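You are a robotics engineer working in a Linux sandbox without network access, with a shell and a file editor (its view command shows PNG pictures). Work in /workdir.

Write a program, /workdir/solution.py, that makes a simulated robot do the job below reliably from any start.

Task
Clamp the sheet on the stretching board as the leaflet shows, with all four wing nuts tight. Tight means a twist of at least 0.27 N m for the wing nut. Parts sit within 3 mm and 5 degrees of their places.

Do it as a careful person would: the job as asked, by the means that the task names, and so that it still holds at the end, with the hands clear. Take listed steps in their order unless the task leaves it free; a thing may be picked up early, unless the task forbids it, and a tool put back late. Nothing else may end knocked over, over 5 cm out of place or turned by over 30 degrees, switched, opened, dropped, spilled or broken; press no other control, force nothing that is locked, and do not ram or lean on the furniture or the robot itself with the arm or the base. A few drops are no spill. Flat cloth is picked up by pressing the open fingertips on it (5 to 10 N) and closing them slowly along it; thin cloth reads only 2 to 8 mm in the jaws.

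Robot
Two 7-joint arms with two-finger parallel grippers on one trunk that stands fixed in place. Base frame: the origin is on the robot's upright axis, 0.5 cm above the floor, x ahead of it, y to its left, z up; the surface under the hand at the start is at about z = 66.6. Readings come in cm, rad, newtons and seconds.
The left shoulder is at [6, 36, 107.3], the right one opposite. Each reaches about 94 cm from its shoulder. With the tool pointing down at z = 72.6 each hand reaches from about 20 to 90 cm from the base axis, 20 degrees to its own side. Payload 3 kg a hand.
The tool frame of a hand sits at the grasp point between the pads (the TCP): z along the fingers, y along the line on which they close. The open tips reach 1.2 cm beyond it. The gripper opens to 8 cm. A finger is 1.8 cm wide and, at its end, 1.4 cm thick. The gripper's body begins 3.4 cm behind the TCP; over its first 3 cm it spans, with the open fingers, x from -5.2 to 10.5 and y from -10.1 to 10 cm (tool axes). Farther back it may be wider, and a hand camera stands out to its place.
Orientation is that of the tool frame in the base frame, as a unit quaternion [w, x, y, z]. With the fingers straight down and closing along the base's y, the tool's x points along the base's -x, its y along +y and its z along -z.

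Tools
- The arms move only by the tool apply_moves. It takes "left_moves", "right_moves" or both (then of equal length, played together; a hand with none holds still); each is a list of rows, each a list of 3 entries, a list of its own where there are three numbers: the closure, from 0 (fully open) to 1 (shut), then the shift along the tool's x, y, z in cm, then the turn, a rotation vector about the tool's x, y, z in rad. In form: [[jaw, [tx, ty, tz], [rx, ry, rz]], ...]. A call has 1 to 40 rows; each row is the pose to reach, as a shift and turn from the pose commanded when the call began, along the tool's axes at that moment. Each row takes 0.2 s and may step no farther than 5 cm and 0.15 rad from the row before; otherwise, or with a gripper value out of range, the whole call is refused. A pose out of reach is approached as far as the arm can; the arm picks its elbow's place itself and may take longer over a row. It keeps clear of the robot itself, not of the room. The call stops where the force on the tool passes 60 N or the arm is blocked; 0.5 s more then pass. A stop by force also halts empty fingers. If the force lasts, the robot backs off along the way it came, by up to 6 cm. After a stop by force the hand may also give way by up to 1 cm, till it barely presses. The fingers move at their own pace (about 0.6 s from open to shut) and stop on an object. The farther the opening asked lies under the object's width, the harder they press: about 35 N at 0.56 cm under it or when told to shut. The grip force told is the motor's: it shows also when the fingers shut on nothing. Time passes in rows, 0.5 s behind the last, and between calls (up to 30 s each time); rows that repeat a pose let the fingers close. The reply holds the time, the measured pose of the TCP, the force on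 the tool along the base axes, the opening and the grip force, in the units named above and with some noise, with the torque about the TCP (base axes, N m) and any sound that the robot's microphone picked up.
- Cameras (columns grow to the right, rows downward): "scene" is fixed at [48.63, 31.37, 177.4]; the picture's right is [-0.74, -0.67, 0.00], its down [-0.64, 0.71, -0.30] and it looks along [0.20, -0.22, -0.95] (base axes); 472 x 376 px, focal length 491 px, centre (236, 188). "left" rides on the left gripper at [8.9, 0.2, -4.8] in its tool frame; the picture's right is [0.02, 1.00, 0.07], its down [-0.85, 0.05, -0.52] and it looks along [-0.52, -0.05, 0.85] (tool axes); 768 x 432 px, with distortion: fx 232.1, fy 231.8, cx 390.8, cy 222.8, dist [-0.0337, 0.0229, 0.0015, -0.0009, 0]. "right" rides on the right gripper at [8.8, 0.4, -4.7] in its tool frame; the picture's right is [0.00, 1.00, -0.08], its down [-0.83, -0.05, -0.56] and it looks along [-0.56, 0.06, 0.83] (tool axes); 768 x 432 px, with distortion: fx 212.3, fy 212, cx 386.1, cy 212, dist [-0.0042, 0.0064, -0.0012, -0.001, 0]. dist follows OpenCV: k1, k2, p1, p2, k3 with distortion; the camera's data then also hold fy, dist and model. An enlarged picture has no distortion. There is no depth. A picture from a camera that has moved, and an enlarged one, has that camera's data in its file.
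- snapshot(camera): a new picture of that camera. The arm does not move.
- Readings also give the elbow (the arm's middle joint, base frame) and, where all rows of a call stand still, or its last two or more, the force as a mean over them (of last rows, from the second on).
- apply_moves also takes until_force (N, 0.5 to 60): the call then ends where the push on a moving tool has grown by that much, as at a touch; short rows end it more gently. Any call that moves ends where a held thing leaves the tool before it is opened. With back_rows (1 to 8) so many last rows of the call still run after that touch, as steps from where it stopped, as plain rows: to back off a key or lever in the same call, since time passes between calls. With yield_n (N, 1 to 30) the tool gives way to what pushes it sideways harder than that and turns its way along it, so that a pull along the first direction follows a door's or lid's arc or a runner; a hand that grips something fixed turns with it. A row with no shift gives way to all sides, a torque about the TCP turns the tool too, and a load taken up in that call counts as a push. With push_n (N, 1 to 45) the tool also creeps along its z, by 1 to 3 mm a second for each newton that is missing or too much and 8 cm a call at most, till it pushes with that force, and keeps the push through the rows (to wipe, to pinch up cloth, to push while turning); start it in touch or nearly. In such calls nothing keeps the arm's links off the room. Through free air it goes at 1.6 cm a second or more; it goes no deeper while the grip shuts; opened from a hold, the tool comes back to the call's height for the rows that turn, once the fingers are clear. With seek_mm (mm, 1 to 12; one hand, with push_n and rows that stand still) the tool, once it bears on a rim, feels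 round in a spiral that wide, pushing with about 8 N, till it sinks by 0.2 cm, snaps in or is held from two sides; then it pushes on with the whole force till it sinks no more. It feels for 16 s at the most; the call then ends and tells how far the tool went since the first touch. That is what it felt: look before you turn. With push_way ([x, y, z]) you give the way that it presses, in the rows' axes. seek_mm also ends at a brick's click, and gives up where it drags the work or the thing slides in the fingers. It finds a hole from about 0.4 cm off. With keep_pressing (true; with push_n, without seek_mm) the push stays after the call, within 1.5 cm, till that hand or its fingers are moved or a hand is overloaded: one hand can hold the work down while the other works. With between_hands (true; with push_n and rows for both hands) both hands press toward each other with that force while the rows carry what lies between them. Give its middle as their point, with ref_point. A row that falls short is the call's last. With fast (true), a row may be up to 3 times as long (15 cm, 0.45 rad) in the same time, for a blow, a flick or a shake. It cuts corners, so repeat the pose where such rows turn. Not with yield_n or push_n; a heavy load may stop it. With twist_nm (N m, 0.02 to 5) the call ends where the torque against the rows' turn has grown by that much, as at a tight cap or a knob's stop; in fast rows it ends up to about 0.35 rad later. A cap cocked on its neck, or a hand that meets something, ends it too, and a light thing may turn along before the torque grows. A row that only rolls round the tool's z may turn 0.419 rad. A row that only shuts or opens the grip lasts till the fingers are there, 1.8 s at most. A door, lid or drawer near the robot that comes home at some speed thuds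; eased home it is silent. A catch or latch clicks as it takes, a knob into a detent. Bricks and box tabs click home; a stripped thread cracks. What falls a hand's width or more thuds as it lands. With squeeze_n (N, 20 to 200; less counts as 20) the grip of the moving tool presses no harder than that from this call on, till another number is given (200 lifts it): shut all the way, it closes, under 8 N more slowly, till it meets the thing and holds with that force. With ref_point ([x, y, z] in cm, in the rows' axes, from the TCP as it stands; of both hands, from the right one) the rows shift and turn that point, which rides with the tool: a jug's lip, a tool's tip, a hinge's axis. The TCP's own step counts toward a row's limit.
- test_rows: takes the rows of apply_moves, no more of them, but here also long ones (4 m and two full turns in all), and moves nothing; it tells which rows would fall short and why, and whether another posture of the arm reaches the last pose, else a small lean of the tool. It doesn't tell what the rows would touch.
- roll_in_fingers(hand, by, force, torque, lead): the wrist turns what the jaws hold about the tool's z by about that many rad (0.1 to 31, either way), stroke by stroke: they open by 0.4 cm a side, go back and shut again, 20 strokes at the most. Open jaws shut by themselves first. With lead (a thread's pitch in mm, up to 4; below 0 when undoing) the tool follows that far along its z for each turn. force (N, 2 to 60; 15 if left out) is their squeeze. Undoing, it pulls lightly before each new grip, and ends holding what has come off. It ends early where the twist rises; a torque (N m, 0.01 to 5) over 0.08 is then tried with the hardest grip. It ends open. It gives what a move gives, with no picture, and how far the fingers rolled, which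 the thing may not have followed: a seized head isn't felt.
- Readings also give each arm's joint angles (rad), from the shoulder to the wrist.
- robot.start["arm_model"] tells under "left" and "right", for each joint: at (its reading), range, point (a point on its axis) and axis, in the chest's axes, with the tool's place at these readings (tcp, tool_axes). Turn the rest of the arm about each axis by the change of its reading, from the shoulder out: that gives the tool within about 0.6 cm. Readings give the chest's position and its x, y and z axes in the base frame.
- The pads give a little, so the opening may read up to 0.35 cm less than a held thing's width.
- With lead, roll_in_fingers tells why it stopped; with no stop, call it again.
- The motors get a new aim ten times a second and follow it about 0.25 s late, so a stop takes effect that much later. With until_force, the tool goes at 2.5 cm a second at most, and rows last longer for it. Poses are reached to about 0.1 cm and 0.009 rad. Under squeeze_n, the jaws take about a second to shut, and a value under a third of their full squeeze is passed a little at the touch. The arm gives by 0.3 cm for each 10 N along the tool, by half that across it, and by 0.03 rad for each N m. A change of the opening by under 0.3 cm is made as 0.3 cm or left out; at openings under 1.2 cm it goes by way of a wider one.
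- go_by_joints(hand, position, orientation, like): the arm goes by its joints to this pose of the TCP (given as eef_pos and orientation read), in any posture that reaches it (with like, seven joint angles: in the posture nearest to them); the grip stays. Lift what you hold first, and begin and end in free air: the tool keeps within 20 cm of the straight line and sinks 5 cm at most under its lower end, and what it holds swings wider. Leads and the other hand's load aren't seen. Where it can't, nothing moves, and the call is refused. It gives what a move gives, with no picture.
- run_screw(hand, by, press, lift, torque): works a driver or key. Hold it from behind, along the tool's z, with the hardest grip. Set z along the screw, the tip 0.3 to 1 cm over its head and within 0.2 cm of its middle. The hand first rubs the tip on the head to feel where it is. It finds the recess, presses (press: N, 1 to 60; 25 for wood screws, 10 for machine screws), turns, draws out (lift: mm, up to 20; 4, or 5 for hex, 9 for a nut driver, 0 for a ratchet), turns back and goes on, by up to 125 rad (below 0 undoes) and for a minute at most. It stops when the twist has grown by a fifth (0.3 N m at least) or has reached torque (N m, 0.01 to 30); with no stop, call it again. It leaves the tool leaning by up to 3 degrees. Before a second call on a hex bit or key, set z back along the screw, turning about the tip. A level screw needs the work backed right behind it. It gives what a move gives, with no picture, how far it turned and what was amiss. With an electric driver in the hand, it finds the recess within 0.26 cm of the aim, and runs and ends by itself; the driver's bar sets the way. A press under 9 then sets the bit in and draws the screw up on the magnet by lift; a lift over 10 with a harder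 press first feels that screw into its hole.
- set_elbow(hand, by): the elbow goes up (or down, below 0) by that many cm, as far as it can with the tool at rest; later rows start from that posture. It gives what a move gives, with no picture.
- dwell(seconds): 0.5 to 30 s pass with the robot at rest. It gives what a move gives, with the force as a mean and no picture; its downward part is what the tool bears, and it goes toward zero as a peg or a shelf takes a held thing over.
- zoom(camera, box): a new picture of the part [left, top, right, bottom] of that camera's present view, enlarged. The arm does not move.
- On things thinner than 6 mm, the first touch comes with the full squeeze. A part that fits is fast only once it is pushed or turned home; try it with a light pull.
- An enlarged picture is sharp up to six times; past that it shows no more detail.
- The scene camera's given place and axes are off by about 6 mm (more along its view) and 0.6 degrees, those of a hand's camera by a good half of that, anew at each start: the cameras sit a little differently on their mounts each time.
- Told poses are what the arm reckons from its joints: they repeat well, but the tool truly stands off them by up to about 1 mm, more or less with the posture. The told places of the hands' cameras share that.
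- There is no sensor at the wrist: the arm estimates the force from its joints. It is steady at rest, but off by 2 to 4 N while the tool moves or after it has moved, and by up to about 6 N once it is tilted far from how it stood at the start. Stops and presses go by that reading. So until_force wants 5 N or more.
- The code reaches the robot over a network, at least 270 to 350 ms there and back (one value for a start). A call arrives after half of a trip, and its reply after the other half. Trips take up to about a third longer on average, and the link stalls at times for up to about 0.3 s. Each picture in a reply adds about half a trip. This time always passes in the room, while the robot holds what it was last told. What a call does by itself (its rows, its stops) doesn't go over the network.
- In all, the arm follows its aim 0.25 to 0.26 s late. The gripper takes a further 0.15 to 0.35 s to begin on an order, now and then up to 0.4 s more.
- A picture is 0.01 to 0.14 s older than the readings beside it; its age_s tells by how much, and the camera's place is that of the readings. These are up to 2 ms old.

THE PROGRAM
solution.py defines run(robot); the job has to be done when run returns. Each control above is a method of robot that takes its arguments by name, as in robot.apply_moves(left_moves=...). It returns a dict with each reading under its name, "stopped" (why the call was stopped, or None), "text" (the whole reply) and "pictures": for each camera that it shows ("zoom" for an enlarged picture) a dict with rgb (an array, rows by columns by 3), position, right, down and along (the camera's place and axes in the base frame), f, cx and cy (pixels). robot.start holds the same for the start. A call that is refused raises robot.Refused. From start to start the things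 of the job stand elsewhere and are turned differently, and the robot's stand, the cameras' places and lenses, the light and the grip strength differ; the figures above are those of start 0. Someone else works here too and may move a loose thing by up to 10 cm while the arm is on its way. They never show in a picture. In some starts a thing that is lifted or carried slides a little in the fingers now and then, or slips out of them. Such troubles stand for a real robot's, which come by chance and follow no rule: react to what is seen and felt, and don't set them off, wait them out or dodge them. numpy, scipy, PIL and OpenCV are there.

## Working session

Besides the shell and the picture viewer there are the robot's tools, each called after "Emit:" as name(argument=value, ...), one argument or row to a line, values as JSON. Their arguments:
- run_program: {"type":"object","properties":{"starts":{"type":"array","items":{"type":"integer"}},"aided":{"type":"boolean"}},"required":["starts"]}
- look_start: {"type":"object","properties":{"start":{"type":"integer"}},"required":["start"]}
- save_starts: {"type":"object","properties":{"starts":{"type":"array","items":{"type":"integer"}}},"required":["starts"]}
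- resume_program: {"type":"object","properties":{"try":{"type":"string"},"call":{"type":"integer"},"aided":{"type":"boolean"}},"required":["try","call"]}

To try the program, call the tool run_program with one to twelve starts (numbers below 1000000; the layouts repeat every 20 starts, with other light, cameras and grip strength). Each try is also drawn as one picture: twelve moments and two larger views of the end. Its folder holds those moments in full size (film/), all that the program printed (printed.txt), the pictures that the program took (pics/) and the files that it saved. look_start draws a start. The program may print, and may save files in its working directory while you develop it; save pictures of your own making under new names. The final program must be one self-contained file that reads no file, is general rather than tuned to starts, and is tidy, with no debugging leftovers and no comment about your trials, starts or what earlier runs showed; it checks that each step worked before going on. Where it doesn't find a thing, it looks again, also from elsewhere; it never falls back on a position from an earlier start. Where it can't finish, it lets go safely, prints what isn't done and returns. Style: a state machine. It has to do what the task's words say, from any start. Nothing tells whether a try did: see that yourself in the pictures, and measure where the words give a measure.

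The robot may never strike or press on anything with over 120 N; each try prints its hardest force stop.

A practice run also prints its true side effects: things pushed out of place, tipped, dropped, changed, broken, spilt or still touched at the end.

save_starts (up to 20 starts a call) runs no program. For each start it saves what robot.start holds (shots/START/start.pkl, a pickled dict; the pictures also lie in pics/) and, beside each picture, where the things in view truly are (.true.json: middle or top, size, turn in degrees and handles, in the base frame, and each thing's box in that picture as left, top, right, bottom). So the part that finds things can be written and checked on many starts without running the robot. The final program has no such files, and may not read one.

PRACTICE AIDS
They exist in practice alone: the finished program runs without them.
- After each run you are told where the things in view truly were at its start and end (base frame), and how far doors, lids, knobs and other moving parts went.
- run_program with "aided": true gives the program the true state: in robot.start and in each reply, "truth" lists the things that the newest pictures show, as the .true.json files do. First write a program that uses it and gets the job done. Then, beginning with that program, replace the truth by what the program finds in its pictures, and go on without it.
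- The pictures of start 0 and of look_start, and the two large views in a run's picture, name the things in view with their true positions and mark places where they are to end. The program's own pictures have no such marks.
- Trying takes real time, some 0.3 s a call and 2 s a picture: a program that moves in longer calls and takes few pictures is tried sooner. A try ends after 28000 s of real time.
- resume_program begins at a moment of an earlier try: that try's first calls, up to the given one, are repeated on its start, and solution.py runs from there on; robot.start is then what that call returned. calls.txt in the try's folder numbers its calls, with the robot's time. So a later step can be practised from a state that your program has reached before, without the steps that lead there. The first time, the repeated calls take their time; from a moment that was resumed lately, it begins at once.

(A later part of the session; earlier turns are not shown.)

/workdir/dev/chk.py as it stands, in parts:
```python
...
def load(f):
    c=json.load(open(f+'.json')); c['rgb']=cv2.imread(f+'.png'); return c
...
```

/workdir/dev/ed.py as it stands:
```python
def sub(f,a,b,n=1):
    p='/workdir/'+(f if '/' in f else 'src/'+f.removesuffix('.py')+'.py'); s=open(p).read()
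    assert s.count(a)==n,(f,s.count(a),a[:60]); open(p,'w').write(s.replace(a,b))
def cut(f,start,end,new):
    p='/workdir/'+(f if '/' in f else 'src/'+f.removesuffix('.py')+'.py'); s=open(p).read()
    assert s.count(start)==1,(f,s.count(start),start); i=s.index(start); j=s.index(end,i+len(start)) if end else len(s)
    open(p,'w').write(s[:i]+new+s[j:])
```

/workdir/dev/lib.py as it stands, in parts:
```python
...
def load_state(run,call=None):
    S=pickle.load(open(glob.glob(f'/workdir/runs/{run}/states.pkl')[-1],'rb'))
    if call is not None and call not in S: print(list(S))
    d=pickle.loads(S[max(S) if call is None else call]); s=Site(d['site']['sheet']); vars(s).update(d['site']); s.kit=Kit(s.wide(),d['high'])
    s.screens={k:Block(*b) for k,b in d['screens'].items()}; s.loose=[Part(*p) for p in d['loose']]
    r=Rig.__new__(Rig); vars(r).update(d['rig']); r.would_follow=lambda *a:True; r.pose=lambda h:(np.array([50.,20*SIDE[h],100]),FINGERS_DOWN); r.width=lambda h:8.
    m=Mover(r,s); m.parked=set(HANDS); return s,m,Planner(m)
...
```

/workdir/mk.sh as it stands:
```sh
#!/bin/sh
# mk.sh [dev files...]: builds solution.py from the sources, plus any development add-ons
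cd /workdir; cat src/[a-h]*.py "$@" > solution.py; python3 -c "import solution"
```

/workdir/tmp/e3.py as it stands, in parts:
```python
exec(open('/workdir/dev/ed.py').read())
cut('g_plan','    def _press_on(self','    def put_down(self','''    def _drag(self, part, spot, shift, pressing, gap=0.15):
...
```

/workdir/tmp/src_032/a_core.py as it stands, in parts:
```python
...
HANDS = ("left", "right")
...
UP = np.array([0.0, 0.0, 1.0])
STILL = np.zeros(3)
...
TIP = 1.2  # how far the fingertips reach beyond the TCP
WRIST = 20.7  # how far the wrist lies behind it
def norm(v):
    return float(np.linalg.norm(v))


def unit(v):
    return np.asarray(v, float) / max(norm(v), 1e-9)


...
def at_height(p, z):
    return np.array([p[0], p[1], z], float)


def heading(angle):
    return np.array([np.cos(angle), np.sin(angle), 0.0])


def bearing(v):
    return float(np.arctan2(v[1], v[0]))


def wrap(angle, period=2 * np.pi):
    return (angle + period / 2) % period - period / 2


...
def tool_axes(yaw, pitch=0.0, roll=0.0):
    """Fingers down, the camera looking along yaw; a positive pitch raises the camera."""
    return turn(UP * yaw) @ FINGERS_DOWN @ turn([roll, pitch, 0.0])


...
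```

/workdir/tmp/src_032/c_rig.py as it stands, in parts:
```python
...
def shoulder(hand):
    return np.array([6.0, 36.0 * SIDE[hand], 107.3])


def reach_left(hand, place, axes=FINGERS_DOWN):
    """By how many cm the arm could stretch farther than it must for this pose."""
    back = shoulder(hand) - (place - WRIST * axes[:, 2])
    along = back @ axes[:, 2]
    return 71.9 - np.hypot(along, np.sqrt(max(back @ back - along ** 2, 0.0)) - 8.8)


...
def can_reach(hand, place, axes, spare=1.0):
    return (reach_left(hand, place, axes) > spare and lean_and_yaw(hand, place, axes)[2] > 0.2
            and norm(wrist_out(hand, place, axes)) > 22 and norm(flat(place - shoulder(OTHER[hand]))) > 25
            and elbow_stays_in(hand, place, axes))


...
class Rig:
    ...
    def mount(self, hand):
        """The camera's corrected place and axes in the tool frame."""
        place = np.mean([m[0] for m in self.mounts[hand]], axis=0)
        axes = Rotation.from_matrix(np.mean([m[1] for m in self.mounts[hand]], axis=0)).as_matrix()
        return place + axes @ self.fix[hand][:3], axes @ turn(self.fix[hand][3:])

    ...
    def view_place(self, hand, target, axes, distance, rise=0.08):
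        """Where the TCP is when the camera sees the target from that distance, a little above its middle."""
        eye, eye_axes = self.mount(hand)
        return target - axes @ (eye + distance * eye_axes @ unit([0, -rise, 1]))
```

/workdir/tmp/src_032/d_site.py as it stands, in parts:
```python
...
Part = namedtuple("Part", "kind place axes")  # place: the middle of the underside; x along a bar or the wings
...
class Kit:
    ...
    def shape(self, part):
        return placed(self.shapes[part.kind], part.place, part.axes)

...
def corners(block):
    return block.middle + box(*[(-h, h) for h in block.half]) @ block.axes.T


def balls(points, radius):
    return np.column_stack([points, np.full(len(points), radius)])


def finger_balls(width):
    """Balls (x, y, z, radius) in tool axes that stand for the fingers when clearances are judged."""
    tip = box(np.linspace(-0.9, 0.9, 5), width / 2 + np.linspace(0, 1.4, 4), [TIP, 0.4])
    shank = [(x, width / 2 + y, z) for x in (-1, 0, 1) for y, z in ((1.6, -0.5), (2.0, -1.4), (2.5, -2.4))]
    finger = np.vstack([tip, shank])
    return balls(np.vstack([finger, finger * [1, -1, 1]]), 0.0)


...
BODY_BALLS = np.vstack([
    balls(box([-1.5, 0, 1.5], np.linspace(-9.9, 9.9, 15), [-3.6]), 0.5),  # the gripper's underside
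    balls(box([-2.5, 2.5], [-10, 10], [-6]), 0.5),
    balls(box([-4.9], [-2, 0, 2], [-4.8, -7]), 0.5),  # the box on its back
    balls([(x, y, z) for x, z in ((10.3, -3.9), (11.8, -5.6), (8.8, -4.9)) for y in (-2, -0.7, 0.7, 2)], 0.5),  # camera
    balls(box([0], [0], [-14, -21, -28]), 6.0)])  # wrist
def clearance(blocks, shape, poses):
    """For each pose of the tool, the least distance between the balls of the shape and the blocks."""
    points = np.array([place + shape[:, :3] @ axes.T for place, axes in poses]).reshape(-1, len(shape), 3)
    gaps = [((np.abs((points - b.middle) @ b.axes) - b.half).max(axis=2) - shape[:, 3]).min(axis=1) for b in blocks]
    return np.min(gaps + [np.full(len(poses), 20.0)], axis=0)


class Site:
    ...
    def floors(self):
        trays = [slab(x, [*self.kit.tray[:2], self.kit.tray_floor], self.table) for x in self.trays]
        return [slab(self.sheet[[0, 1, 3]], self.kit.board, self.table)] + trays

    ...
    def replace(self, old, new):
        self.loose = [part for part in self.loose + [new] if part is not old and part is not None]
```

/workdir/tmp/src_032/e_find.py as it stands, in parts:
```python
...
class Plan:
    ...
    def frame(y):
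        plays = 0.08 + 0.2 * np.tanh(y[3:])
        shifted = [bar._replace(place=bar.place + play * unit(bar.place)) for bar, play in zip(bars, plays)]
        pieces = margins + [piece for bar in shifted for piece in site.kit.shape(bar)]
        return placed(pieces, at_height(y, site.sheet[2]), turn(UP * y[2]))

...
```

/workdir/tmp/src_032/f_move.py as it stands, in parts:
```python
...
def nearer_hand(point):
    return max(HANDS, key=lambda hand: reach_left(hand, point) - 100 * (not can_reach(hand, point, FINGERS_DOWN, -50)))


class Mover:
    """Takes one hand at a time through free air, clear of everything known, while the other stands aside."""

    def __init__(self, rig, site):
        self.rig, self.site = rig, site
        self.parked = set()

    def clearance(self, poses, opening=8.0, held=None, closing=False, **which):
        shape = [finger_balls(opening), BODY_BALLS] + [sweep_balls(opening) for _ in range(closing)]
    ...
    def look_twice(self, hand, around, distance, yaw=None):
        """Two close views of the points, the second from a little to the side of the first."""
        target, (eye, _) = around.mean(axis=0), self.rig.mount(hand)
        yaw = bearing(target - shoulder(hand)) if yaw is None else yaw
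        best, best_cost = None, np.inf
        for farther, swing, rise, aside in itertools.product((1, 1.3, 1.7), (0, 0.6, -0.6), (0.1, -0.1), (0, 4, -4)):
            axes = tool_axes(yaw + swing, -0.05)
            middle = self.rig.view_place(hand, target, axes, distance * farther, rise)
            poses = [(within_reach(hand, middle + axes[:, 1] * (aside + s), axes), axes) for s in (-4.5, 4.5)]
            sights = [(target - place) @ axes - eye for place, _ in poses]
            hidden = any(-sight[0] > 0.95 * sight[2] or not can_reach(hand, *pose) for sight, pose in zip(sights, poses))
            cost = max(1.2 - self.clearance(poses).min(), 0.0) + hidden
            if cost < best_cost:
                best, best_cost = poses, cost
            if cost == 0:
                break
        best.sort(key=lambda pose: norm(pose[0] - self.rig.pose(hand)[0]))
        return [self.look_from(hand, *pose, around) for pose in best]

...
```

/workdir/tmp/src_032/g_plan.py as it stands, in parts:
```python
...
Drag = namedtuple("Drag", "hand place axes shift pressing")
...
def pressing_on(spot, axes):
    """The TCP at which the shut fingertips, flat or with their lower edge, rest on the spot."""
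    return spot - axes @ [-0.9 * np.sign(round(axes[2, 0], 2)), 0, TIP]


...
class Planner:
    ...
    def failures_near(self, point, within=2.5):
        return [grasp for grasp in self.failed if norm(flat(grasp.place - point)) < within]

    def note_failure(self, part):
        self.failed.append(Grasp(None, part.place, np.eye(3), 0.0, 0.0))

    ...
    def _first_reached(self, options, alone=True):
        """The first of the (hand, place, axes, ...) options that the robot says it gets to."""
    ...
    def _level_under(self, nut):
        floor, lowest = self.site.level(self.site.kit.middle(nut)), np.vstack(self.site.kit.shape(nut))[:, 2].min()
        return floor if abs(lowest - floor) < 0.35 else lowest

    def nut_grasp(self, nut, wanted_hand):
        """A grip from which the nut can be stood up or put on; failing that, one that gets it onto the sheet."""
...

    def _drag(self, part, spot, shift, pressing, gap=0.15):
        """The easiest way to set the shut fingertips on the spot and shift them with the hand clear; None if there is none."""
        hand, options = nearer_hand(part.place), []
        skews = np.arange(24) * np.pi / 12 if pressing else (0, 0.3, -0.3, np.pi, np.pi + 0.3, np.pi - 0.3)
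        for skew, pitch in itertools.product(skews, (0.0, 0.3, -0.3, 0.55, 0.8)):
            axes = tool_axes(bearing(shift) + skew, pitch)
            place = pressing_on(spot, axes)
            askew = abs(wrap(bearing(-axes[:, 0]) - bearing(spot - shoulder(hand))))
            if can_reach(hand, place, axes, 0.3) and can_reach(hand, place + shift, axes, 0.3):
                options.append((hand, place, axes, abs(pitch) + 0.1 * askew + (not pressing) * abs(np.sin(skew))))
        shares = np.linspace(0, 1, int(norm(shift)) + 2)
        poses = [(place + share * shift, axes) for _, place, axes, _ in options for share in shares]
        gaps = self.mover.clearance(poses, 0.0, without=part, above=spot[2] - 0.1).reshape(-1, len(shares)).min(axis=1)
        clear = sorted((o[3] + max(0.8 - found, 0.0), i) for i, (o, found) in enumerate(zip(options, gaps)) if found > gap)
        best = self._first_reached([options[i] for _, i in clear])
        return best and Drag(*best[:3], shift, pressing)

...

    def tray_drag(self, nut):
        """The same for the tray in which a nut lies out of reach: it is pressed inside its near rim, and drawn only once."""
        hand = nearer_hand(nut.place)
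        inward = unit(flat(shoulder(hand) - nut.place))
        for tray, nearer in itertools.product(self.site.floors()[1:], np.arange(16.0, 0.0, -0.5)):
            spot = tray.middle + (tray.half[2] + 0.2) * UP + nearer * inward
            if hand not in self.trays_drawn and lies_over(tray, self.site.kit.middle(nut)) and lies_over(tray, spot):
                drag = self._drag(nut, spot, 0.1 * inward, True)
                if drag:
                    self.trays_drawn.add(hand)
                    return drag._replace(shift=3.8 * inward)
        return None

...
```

View /workdir/tmp/m.png

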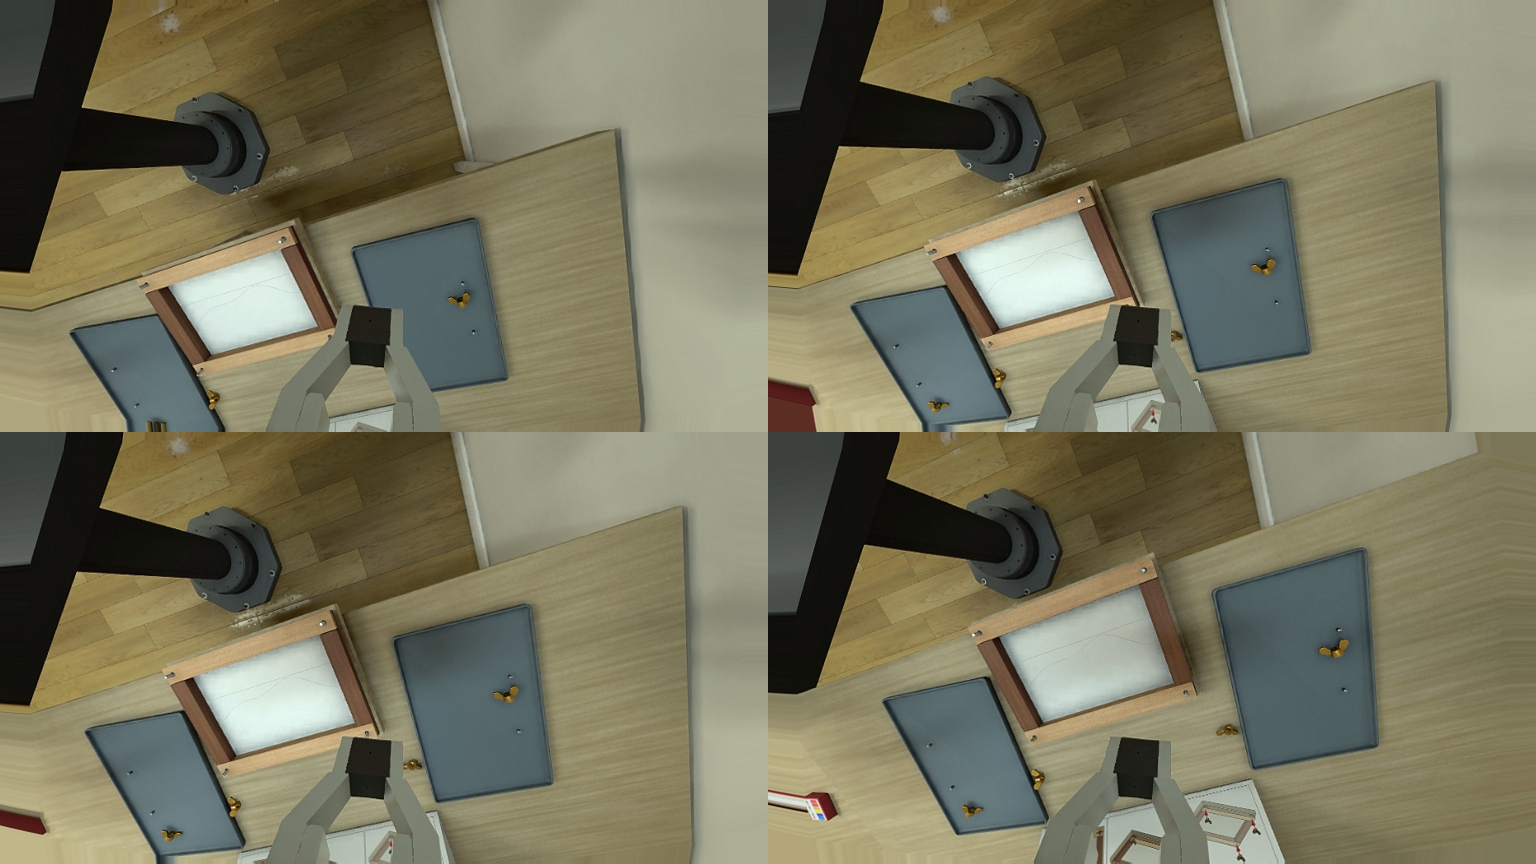

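```bash
cd /workdir && cat > tmp/e4.py <<'E'
exec(open('dev/ed.py').read())
cut('g_plan','    def _drag(self','    def tray_drag(','''    def _drag(self, part, spot, shift, pressing, least=np.inf, gap=0.15):
        """The easiest way to shift the shut fingertips with the hand clear, by `least` cm if not all the way; or None.

        They start on the spot when pressing, else just behind it.
        """
        hand, way, options = nearer_hand(part.place), unit(shift), []
        skews = np.arange(24) * np.pi / 12 if pressing else np.add.outer((0, np.pi), (0, 0.25, -0.25, 0.5, -0.5)).ravel()
        for skew, pitch in itertools.product(skews, (0.0, 0.3, -0.3, 0.55, 0.68, 0.8)):
            axes = tool_axes(bearing(shift) + skew, pitch)
            place = pressing_on(spot, axes)
            if not pressing:
                place = place - way * ((place + TIP * axes[:, 2] - spot) @ way + 0.9 * abs(axes[:, 0] @ way))
            if not can_reach(hand, place, axes, 0.3) or not can_reach(hand, place + shift, axes, 0.3):
                continue
            steps = np.linspace(0, norm(shift), int(norm(shift) / 0.6) + 2)
            gaps = self.mover.clearance([(place + step * way, axes) for step in steps], 0.0, without=part, above=spot[2] - 0.1)
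            clear = np.minimum.accumulate(gaps) > gap
            if clear.all() or np.any(steps[clear] > least):
                askew = abs(wrap(bearing(-axes[:, 0]) - bearing(spot - shoulder(hand))))
                cost = abs(pitch) + 0.1 * askew + (not pressing) * abs(np.sin(skew)) + max(0.8 - gaps[clear].min(), 0.0)
                options.append((cost - 0.3 * steps[clear][-1], Drag(hand, place, axes, steps[clear][-1] * way, pressing)))
        return self._first_reached([drag for _, drag in sorted(options, key=lambda option: option[0])])

    def nut_drag(self, nut):
        """How to slide a nut that no grip suits nearer and into the open: sweeping it from behind, or else pressing on it."""
        kit, hand, level = self.site.kit, nearer_hand(nut.place), self._level_under(nut)
        middle, hub = kit.middle(nut), nut.place + nut.axes[:, 2] * 0.5 * kit.high
        blocks, points = self.site.blocks(without=nut, above=hub[2] - 0.3), np.vstack(kit.shape(nut)) - middle

        def worth(way):
            gaps = clearance(blocks, balls([STILL], 0.0), [(middle + step * way, np.eye(3)) for step in (1.3, 2.7, 4.5)])
            return min(gaps.min(), 1.5) + 0.5 * min(gaps[-1], 3.5) + 0.2 * min(reach_left(hand, hub + 4.5 * way), 3.0)
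        ways = sorted(map(heading, np.arange(24) * np.pi / 12), key=worth, reverse=True)
        ways = [way for way in ways[:8] if worth(way) > worth(ways[0]) - 0.4]
        sweeps = [(at_height(middle + way * ((points @ way).min() - 0.45), level + height), 5.2 * way, False, 2.2)
                  for height in (0.25, kit.tray[2] - kit.tray_floor + 0.25) for way in ways]
        presses = [(hub + 0.55 * kit.wide * UP - 0.4 * way, 4.5 * way, True, 2.2, gap) for gap in (0.2, -0.25) for way in ways]
        tries = presses + sweeps if len(self.failures_near(nut.place)) % 3 == 2 else sweeps + presses
        self.note_failure(nut)  # at this place
        return next(filter(None, (self._drag(nut, *how) for how in tries)), None)

''')
sub('f_move','''            sights = [(target - place) @ axes - eye for place, _ in poses]
            hidden = any(-sight[0] > 0.95 * sight[2] or not can_reach(hand, *pose) for sight, pose in zip(sights, poses))
''','''            hidden = any(is_hidden(eye, (target - place) @ axes) or not can_reach(hand, place, axes) for place, _ in poses)
''')
sub('f_move','''class Mover:''','''def is_hidden(eye, point):
    """Whether the open hand is in its camera's line of sight to the point; both are given in the tool frame."""
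    sight = np.linspace(eye, point, 40)
    return eye[0] - point[0] > 0.95 * (point[2] - eye[2]) or np.linalg.norm(sight[:, None] - finger_balls(8.0)[:, :3], axis=2).min() < 0.9


class Mover:''')
E
python3 tmp/e4.py; sed -n '/def cut/,$p' dev/ed.py; grep -n "def tray_drag" src/g_plan.py; cat > tmp/u8.py <<'E'
exec(open('dev/lib.py').read())
import pickle
def mk(p,x,z):
    x=unit(np.array(x,float)); z=np.array(z,float); z=unit(z-x*(x@z)); return Part('nut',np.array(p,float),np.column_stack([x,np.cross(z,x),z]))
print(list(pickle.load(open('runs/032_start245/states.pkl','rb'))))
s,m,pl=load_state('032_start245',[c for c in pickle.load(open('runs/032_start245/states.pkl','rb')) if c<307][-1])
s.loose=[p for p in s.loose if norm(p.place[:2]-[92.5,16.7])>3]
def show(d): return d and (d.place, round(bearing(-d.axes[:,0]),2), round(np.arcsin(d.axes[2,0]),2), *d[3:])
for n in (mk([92.34,17.33,79.55],[.58,.72,.38],[.72,-.67,.18]), mk([91.49,17.14,79.64],[.44,.85,.29],[.88,-.47,.02]), mk([92.88,16.01,80.02],[.75,.66,0],[.59,-.68,-.44]),mk([89.49,16.14,79.64],[.44,.85,.29],[.88,-.47,.02]),mk([87.49,14.14,79.64],[.44,.85,.29],[.88,-.47,.02])):
    t=time.time(); pl.failed=[]; print('grasp',show(pl.nut_grasp(n,'left'))); print('  drag',show(pl.nut_drag(n)),time.time()-t)
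# how often the sight test fires for the standard views
eye=m.rig.mount('right')[0]
for h in HANDS:
  eye=m.rig.mount(h)[0]
  for d in (10.5,13,14,17):
    axes=tool_axes(0,-.05); T=np.array([60.,0,80]); print(h,d,[[is_hidden(eye,(T-(m.rig.view_place(h,T,axes,d*f,r)+axes[:,1]*sd))@axes)*1 for sd in (-4.5,4.5)] for f in (1,1.3,1.7) for r in (.1,-.1)])
E
python3 tmp/u8.py
```

```text
def cut(f,start,end,new):
    p='/workdir/'+(f if '/' in f else 'src/'+f.removesuffix('.py')+'.py'); s=open(p).read()
    assert s.count(start)==1,(f,s.count(start),start); i=s.index(start); j=s.index(end,i+len(start)) if end else len(s)
    open(p,'w').write(s[:i]+new+s[j:])
214:    def tray_drag(self, nut):
[52, 84, 126, 165, 211, 254, 303, 331, 348, 435, 460, 488, 524, 542, 614, 647, 656, 700, 721, 738, 812, 835, 843, 852, 860, 883, 894, 902, 928, 939, 968, 1000, 1023, 1031, 1048, 1065, 1073, 1081, 1089, 1097, 1105, 1113, 1121, 1129, 1137, 1145, 1153, 1161, 1178, 1187, 1195]
grasp None
  drag (array([92.967, 17.227, 81.775]), -2.88, np.float64(0.68), array([-2.386, -2.386,  0.   ]), True) 0.18405604362487793
grasp (array([90.923, 15.943, 80.476]), -2.83, np.float64(0.6), np.float64(4.3), np.float64(5.188277125659704))
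  drag (array([92.5  , 16.95 , 81.773]), 2.88, np.float64(0.55), array([-2.173, -0.582,  0.   ]), True) 0.14744257926940918
grasp (array([92.713, 14.987, 80.463]), -2.81, np.float64(0.78), np.float64(3.3), np.float64(6.0814505130599334))
  drag (array([93.541, 15.755, 81.903]), 2.88, np.float64(0.68), array([-2.173, -0.582,  0.   ]), True) 0.13188743591308594
grasp None
  drag (array([91.434, 17.639, 81.422]), -2.59, np.float64(0.68), array([-1.733, -3.002,  0.   ]), False) 0.19299054145812988
grasp (array([87.216, 14.272, 80.39 ]), 2.66, np.float64(0.3), np.float64(4.9), np.float64(3.3467168363707547))
  drag (array([88.75 , 14.035, 81.691]), 2.88, np.float64(0.3), array([-3.182, -3.182,  0.   ]), True) 0.2889695167541504
left 10.5 [[np.int64(0), np.int64(0)], [np.int64(0), np.int64(0)], [np.int64(0), np.int64(0)], [np.int64(0), np.int64(0)], [np.int64(0), np.int64(0)], [np.int64(0), np.int64(0)]]
left 13 [[np.int64(0), np.int64(0)], [np.int64(0), np.int64(0)], [np.int64(0), np.int64(0)], [np.int64(0), np.int64(0)], [np.int64(0), np.int64(0)], [np.int64(0), np.int64(0)]]
left 14 [[np.int64(0), np.int64(0)], [np.int64(0), np.int64(0)], [np.int64(0), np.int64(0)], [np.int64(0), np.int64(0)], [np.int64(0), np.int64(0)], [np.int64(0), np.int64(0)]]
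left 17 [[np.int64(0), np.int64(0)], [np.int64(0), np.int64(0)], [np.int64(0), np.int64(0)], [np.int64(0), np.int64(0)], [np.int64(0), np.int64(0)], [np.int64(0), np.int64(0)]]
right 10.5 [[np.int64(0), np.int64(0)], [np.int64(1), np.int64(1)], [np.int64(0), np.int64(0)], [np.int64(1), np.int64(1)], [np.int64(0), np.int64(0)], [np.int64(1), np.int64(1)]]
right 13 [[np.int64(0), np.int64(0)], [np.int64(1), np.int64(1)], [np.int64(0), np.int64(0)], [np.int64(1), np.int64(1)], [np.int64(0), np.int64(0)], [np.int64(1), np.int64(1)]]
right 14 [[np.int64(0), np.int64(0)], [np.int64(1), np.int64(1)], [np.int64(0), np.int64(0)], [np.int64(1), np.int64(1)], [np.int64(0), np.int64(0)], [np.int64(1), np.int64(1)]]
right 17 [[np.int64(0), np.int64(0)], [np.int64(1), np.int64(1)], [np.int64(0), np.int64(0)], [np.int64(1), np.int64(1)], [np.int64(0), np.int64(0)], [np.int64(1), np.int64(1)]]
```

```bash
cd /workdir && cat > tmp/u9.py <<'E'
exec(open('tmp/u8.py').read().split('for n in')[0].replace("print(list","(list"))
n=mk([91.49,17.14,79.64],[.44,.85,.29],[.88,-.47,.02]); kit=s.kit; mid=kit.middle(n); pts=np.vstack(kit.shape(n))-mid
print('WRIST',WRIST,'table',s.table,'board corners',corners(s.floors()[0])[::2,:2].round(1).tolist(),'tray',corners(s.floors()[1])[::2,:2].round(1).tolist())
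B=s.blocks(above=s.table+.15)
for a in (2.6,2.88,3.14,3.4,3.66):
    way=heading(a); spot=at_height(mid+way*((pts@way).min()-.45),s.table+.25); out=[]
    for pitch in (.55,.68,.8):
        axes=tool_axes(a,pitch); place=pressing_on(spot,axes)
        sh=np.vstack([finger_balls(0),BODY_BALLS])
        g=[clearance([b],sh,[(place,axes)])[0] for b in B]; i=int(np.argmin(g))
        k=int(np.argmin([clearance([B[i]],sh[j:j+1],[(place,axes)])[0] for j in range(len(sh))]))
        out.append('p%.2f reach %.1f gaps %s b%d %s'%(pitch,reach_left('left',place,axes),m.clearance([(place+st*way,axes) for st in (0,1.2,2.4)],0.,above=s.table+.15).round(1),i,sh[k,:3].round(1)))
    print(a,*out,sep='\n   ')
print([(i,b.middle.round(0).tolist()) for i,b in enumerate(B) if i in (0,1,3,5,6,7,8,9,10,11,12)])
E
python3 tmp/u9.py
```

```text
WRIST 20.7 table 78.97729954404025 board corners [[68.5, -6.6], [49.8, 6.2], [85.5, 18.2], [66.8, 31.0]] tray [[76.3, 31.9], [89.1, 48.2], [101.6, 12.1], [114.3, 28.4]]
2.6
   p0.55 reach -1.4 gaps [0.3 0.5 0.3] b12 [ 0.9 -1.4  1.2]
   p0.68 reach -0.2 gaps [ 0.3 -0.  -0. ] b12 [ 0.9 -1.4  1.2]
   p0.80 reach 0.5 gaps [ 0.3 -0.3 -0.3] b12 [-4.9 -2.  -4.8]
2.88
   p0.55 reach -1.4 gaps [-0.3  0.   0.2] b12 [ 0.5 -1.4  1.2]
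   p0.68 reach -0.2 gaps [-0.2  0.  -0.2] b12 [ 0.5 -1.4  1.2]
   p0.80 reach 0.5 gaps [-0.1 -0.4 -0.9] b12 [ 0.  -1.4  1.2]
3.14
   p0.55 reach -1.8 gaps [-0.2 -0.2  0.3] b12 [-0.9 -1.4  1.2]
   p0.68 reach -0.6 gaps [-0.3 -0.2 -0. ] b12 [ 0.  -0.9  1.2]
   p0.80 reach 0.2 gaps [-0.3 -0.  -0.9] b12 [ 0.  -0.9  1.2]
3.4
   p0.55 reach -2.4 gaps [-0.3 -0.2  0.2] b12 [0.5 0.5 1.2]
   p0.68 reach -1.2 gaps [-0.2 -0.2 -0. ] b1 [-0.9 -1.4  1.2]
   p0.80 reach -0.4 gaps [-0.2 -0.  -0.7] b1 [-0.9 -1.4  1.2]
3.66
   p0.55 reach -3.3 gaps [-0.2 -0.2  0.2] b1 [-0.9 -0.9  1.2]
   p0.68 reach -2.3 gaps [-0.2 -0.2  0.3] b1 [-0.9 -0.9  1.2]
   p0.80 reach -1.5 gaps [-0.3 -0.1  0.5] b12 [0.  0.9 1.2]
[(0, [68.0, 12.0, 80.0]), (1, [95.0, 30.0, 79.0]), (3, [100.0, -13.0, 92.0]), (5, [67.0, 28.0, 82.0]), (6, [83.0, 18.0, 82.0]), (7, [68.0, -4.0, 82.0]), (8, [53.0, 7.0, 82.0]), (9, [108.0, 20.0, 80.0]), (10, [83.0, 40.0, 80.0]), (11, [102.0, 38.0, 80.0]), (12, [89.0, 22.0, 80.0])]
```

```bash
cd /workdir && sh dev/lg.sh 032_start245 701 725 190; echo; sh dev/lg.sh 031_start225 700 725 190 | tail -n +3;  echo; sh dev/lg.sh 031_start225 773 800 190 | tail -n +3; grep -h -m1 -i "finger\|pad" src/b_sheet.py; grep -n -A12 "def pad" src/b_sheet.py
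```

```text
 701.2 #307 measure_nut -> nut[92.34 17.33 79.55] x[0.58 0.72 0.38] z[0.72 -0.67 0.18] TRUE [93.0, 16.7, 79.7] y52.0 t81
 701.2 #307 nut_grasp -> None 
 701.2 #308 nut_drag -> (left, [92.76 17.16 81.76], yaw -2.88 pitch 0.80, [-3.18 -3.18 0.], True) 
 701.2 #308 plan_nut -> slide_part 
 714.7 #310 l uf 6.0 [92.72, 17.11, 81.87] yaw -2.88 F [0.9, 0.5, 2.2] Mz 0.0 w 0.0 STOP13
 714.7 #310 touch slide_part 1.01
 718.2 #311 l push_n: 10.0, push_way: [-0.7144634363912011, 0.002896127429606904, 0.6996667853385549] [89.8, 14.09, 81.13] yaw -2.88 F [14.3, 2.3, 6.8] Mz 0.14 w 0.0 
 719.7 #312 slide_part -> survey 

 700.0 #315 nut_drag -> (left, [92.47 16.98 81.77], yaw 3.14 pitch 0.55, [-4.35 -1.16 0.], True) 
 700.0 #315 plan_nut -> drag_nut 
 713.5 #317 l uf 6.0 [92.42, 16.95, 81.83] yaw -3.14 F [-0.4, -1.3, 4.2] Mz 0.24 w 0.0 STOP12
 713.5 #317 touch drag_nut 0.96
 717.0 #318 l push_n: 10.0, push_way: [-0.5219747821342584, -0.006320984688080329, 0.8529374959330059] [88.26, 15.93, 81.25] yaw -3.15 F [8.1, -0.9, 7.6] Mz 0.05 w 0.0 
 718.4 #319 drag_nut -> survey 

 773.8 #347 nut_drag -> (left, [92.39 16.67 81.82], yaw -2.88 pitch 0.80, [-4.35 1.16 0.], True) 
 773.8 #347 plan_nut -> drag_nut 
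 787.6 #349 l uf 6.0 [92.51, 16.61, 81.3] yaw -2.88 F [1.3, -2.1, 6.5] Mz 0.42 w 0.0 
 787.6 #349 touch drag_nut 0.38
 791.0 #350 l push_n: 10.0, push_way: [-0.7199014129412504, -0.0002678561612413921, 0.6940762810370831] [88.27, 17.73, 81.2] yaw -2.89 F [8.4, -0.2, 10.0] Mz 0.19 w 0.0 
 792.6 #351 drag_nut -> survey 
PAD_FACE = box([0.9], [-0.83, 0.83], [-0.6, 0.93])  # the black side of the shut pads, in tool axes
```

```bash
cd /workdir && cat > tmp/e5.py <<'E'
exec(open('dev/ed.py').read())
sub('g_plan','''        sweeps = [(at_height(middle + way * ((points @ way).min() - 0.45), level + height), 5.2 * way, False, 2.2)
                  for height in (0.25, kit.tray[2] - kit.tray_floor + 0.25) for way in ways]
        presses = [(hub + 0.55 * kit.wide * UP - 0.4 * way, 4.5 * way, True, 2.2, gap) for gap in (0.2, -0.25) for way in ways]
''','''        sweeps = [(at_height(middle + way * (((caught - middle) @ way).min() - 0.4), level + height), 5.2 * way, False, 2.2, gap)
                  for caught, height, gap in ((whole, 0.25, 0.15), (whole, 0.9, 0.1), (cone, 0.85, 0.0)) for way in ways]
        presses = [(hub + 0.55 * kit.wide * UP - 0.7 * way, 4.5 * way, True, 2.2, gap) for gap in (0.2, -0.25) for way in ways]
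''')
sub('g_plan','''        blocks, points = self.site.blocks(without=nut, above=hub[2] - 0.3), np.vstack(kit.shape(nut)) - middle
''','''        blocks, whole, cone = self.site.blocks(without=nut, above=hub[2] - 0.3), np.vstack(kit.shape(nut)), kit.shape(nut)[0]
''')
E
python3 tmp/e5.py; python3 tmp/u8.py | sed -n 2,11p
```

```text
grasp None
  drag (array([93.358, 17.14 , 81.775]), 3.14, np.float64(0.68), array([-2.173, -0.582,  0.   ]), True) 0.24203777313232422
grasp (array([90.923, 15.943, 80.476]), -2.83, np.float64(0.6), np.float64(4.3), np.float64(5.188277125659704))
  drag (array([92.72 , 17.197, 81.773]), 2.88, np.float64(0.55), array([-2.436, -1.406,  0.   ]), True) 0.23319101333618164
grasp (array([92.713, 14.987, 80.463]), -2.81, np.float64(0.78), np.float64(3.3), np.float64(6.0814505130599334))
  drag (array([93.658, 15.517, 81.886]), 2.88, np.float64(0.8), array([-2.173,  0.582,  0.   ]), True) 0.1568002700805664
grasp None
  drag (array([91.409, 17.595, 81.376]), -2.59, np.float64(0.68), array([-1.733, -3.002,  0.   ]), False) 0.1859288215637207
grasp (array([87.216, 14.272, 80.39 ]), 2.66, np.float64(0.3), np.float64(4.9), np.float64(3.3467168363707547))
  drag (array([88.308, 14.213, 81.761]), -2.36, np.float64(0.8), array([-2.386, -2.386,  0.   ]), True) 0.32747316360473633
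```

```bash
cd /workdir && cat > tmp/e6.py <<'E'
exec(open('dev/ed.py').read())
sub('g_plan','''        sweeps = [(at_height(middle + way * (((caught - middle) @ way).min() - 0.4), level + height), 5.2 * way, False, 2.2, gap)
                  for caught, height, gap in ((whole, 0.25, 0.15), (whole, 0.9, 0.1), (cone, 0.85, 0.0)) for way in ways]
''','''        sweeps = [(at_height(middle + way * ((points @ way).min() - 0.4), level + height), 5.2 * way, False, 2.2)
                  for height in (0.25, 0.9) for way in ways]
''')
sub('g_plan','''        blocks, whole, cone = self.site.blocks(without=nut, above=hub[2] - 0.3), np.vstack(kit.shape(nut)), kit.shape(nut)[0]
''','''        blocks, points = self.site.blocks(without=nut, above=hub[2] - 0.3), np.vstack(kit.shape(nut)) - middle
''')
E
python3 tmp/e6.py; ./mk.sh dev/tail.py
```

```text
(no output)
```

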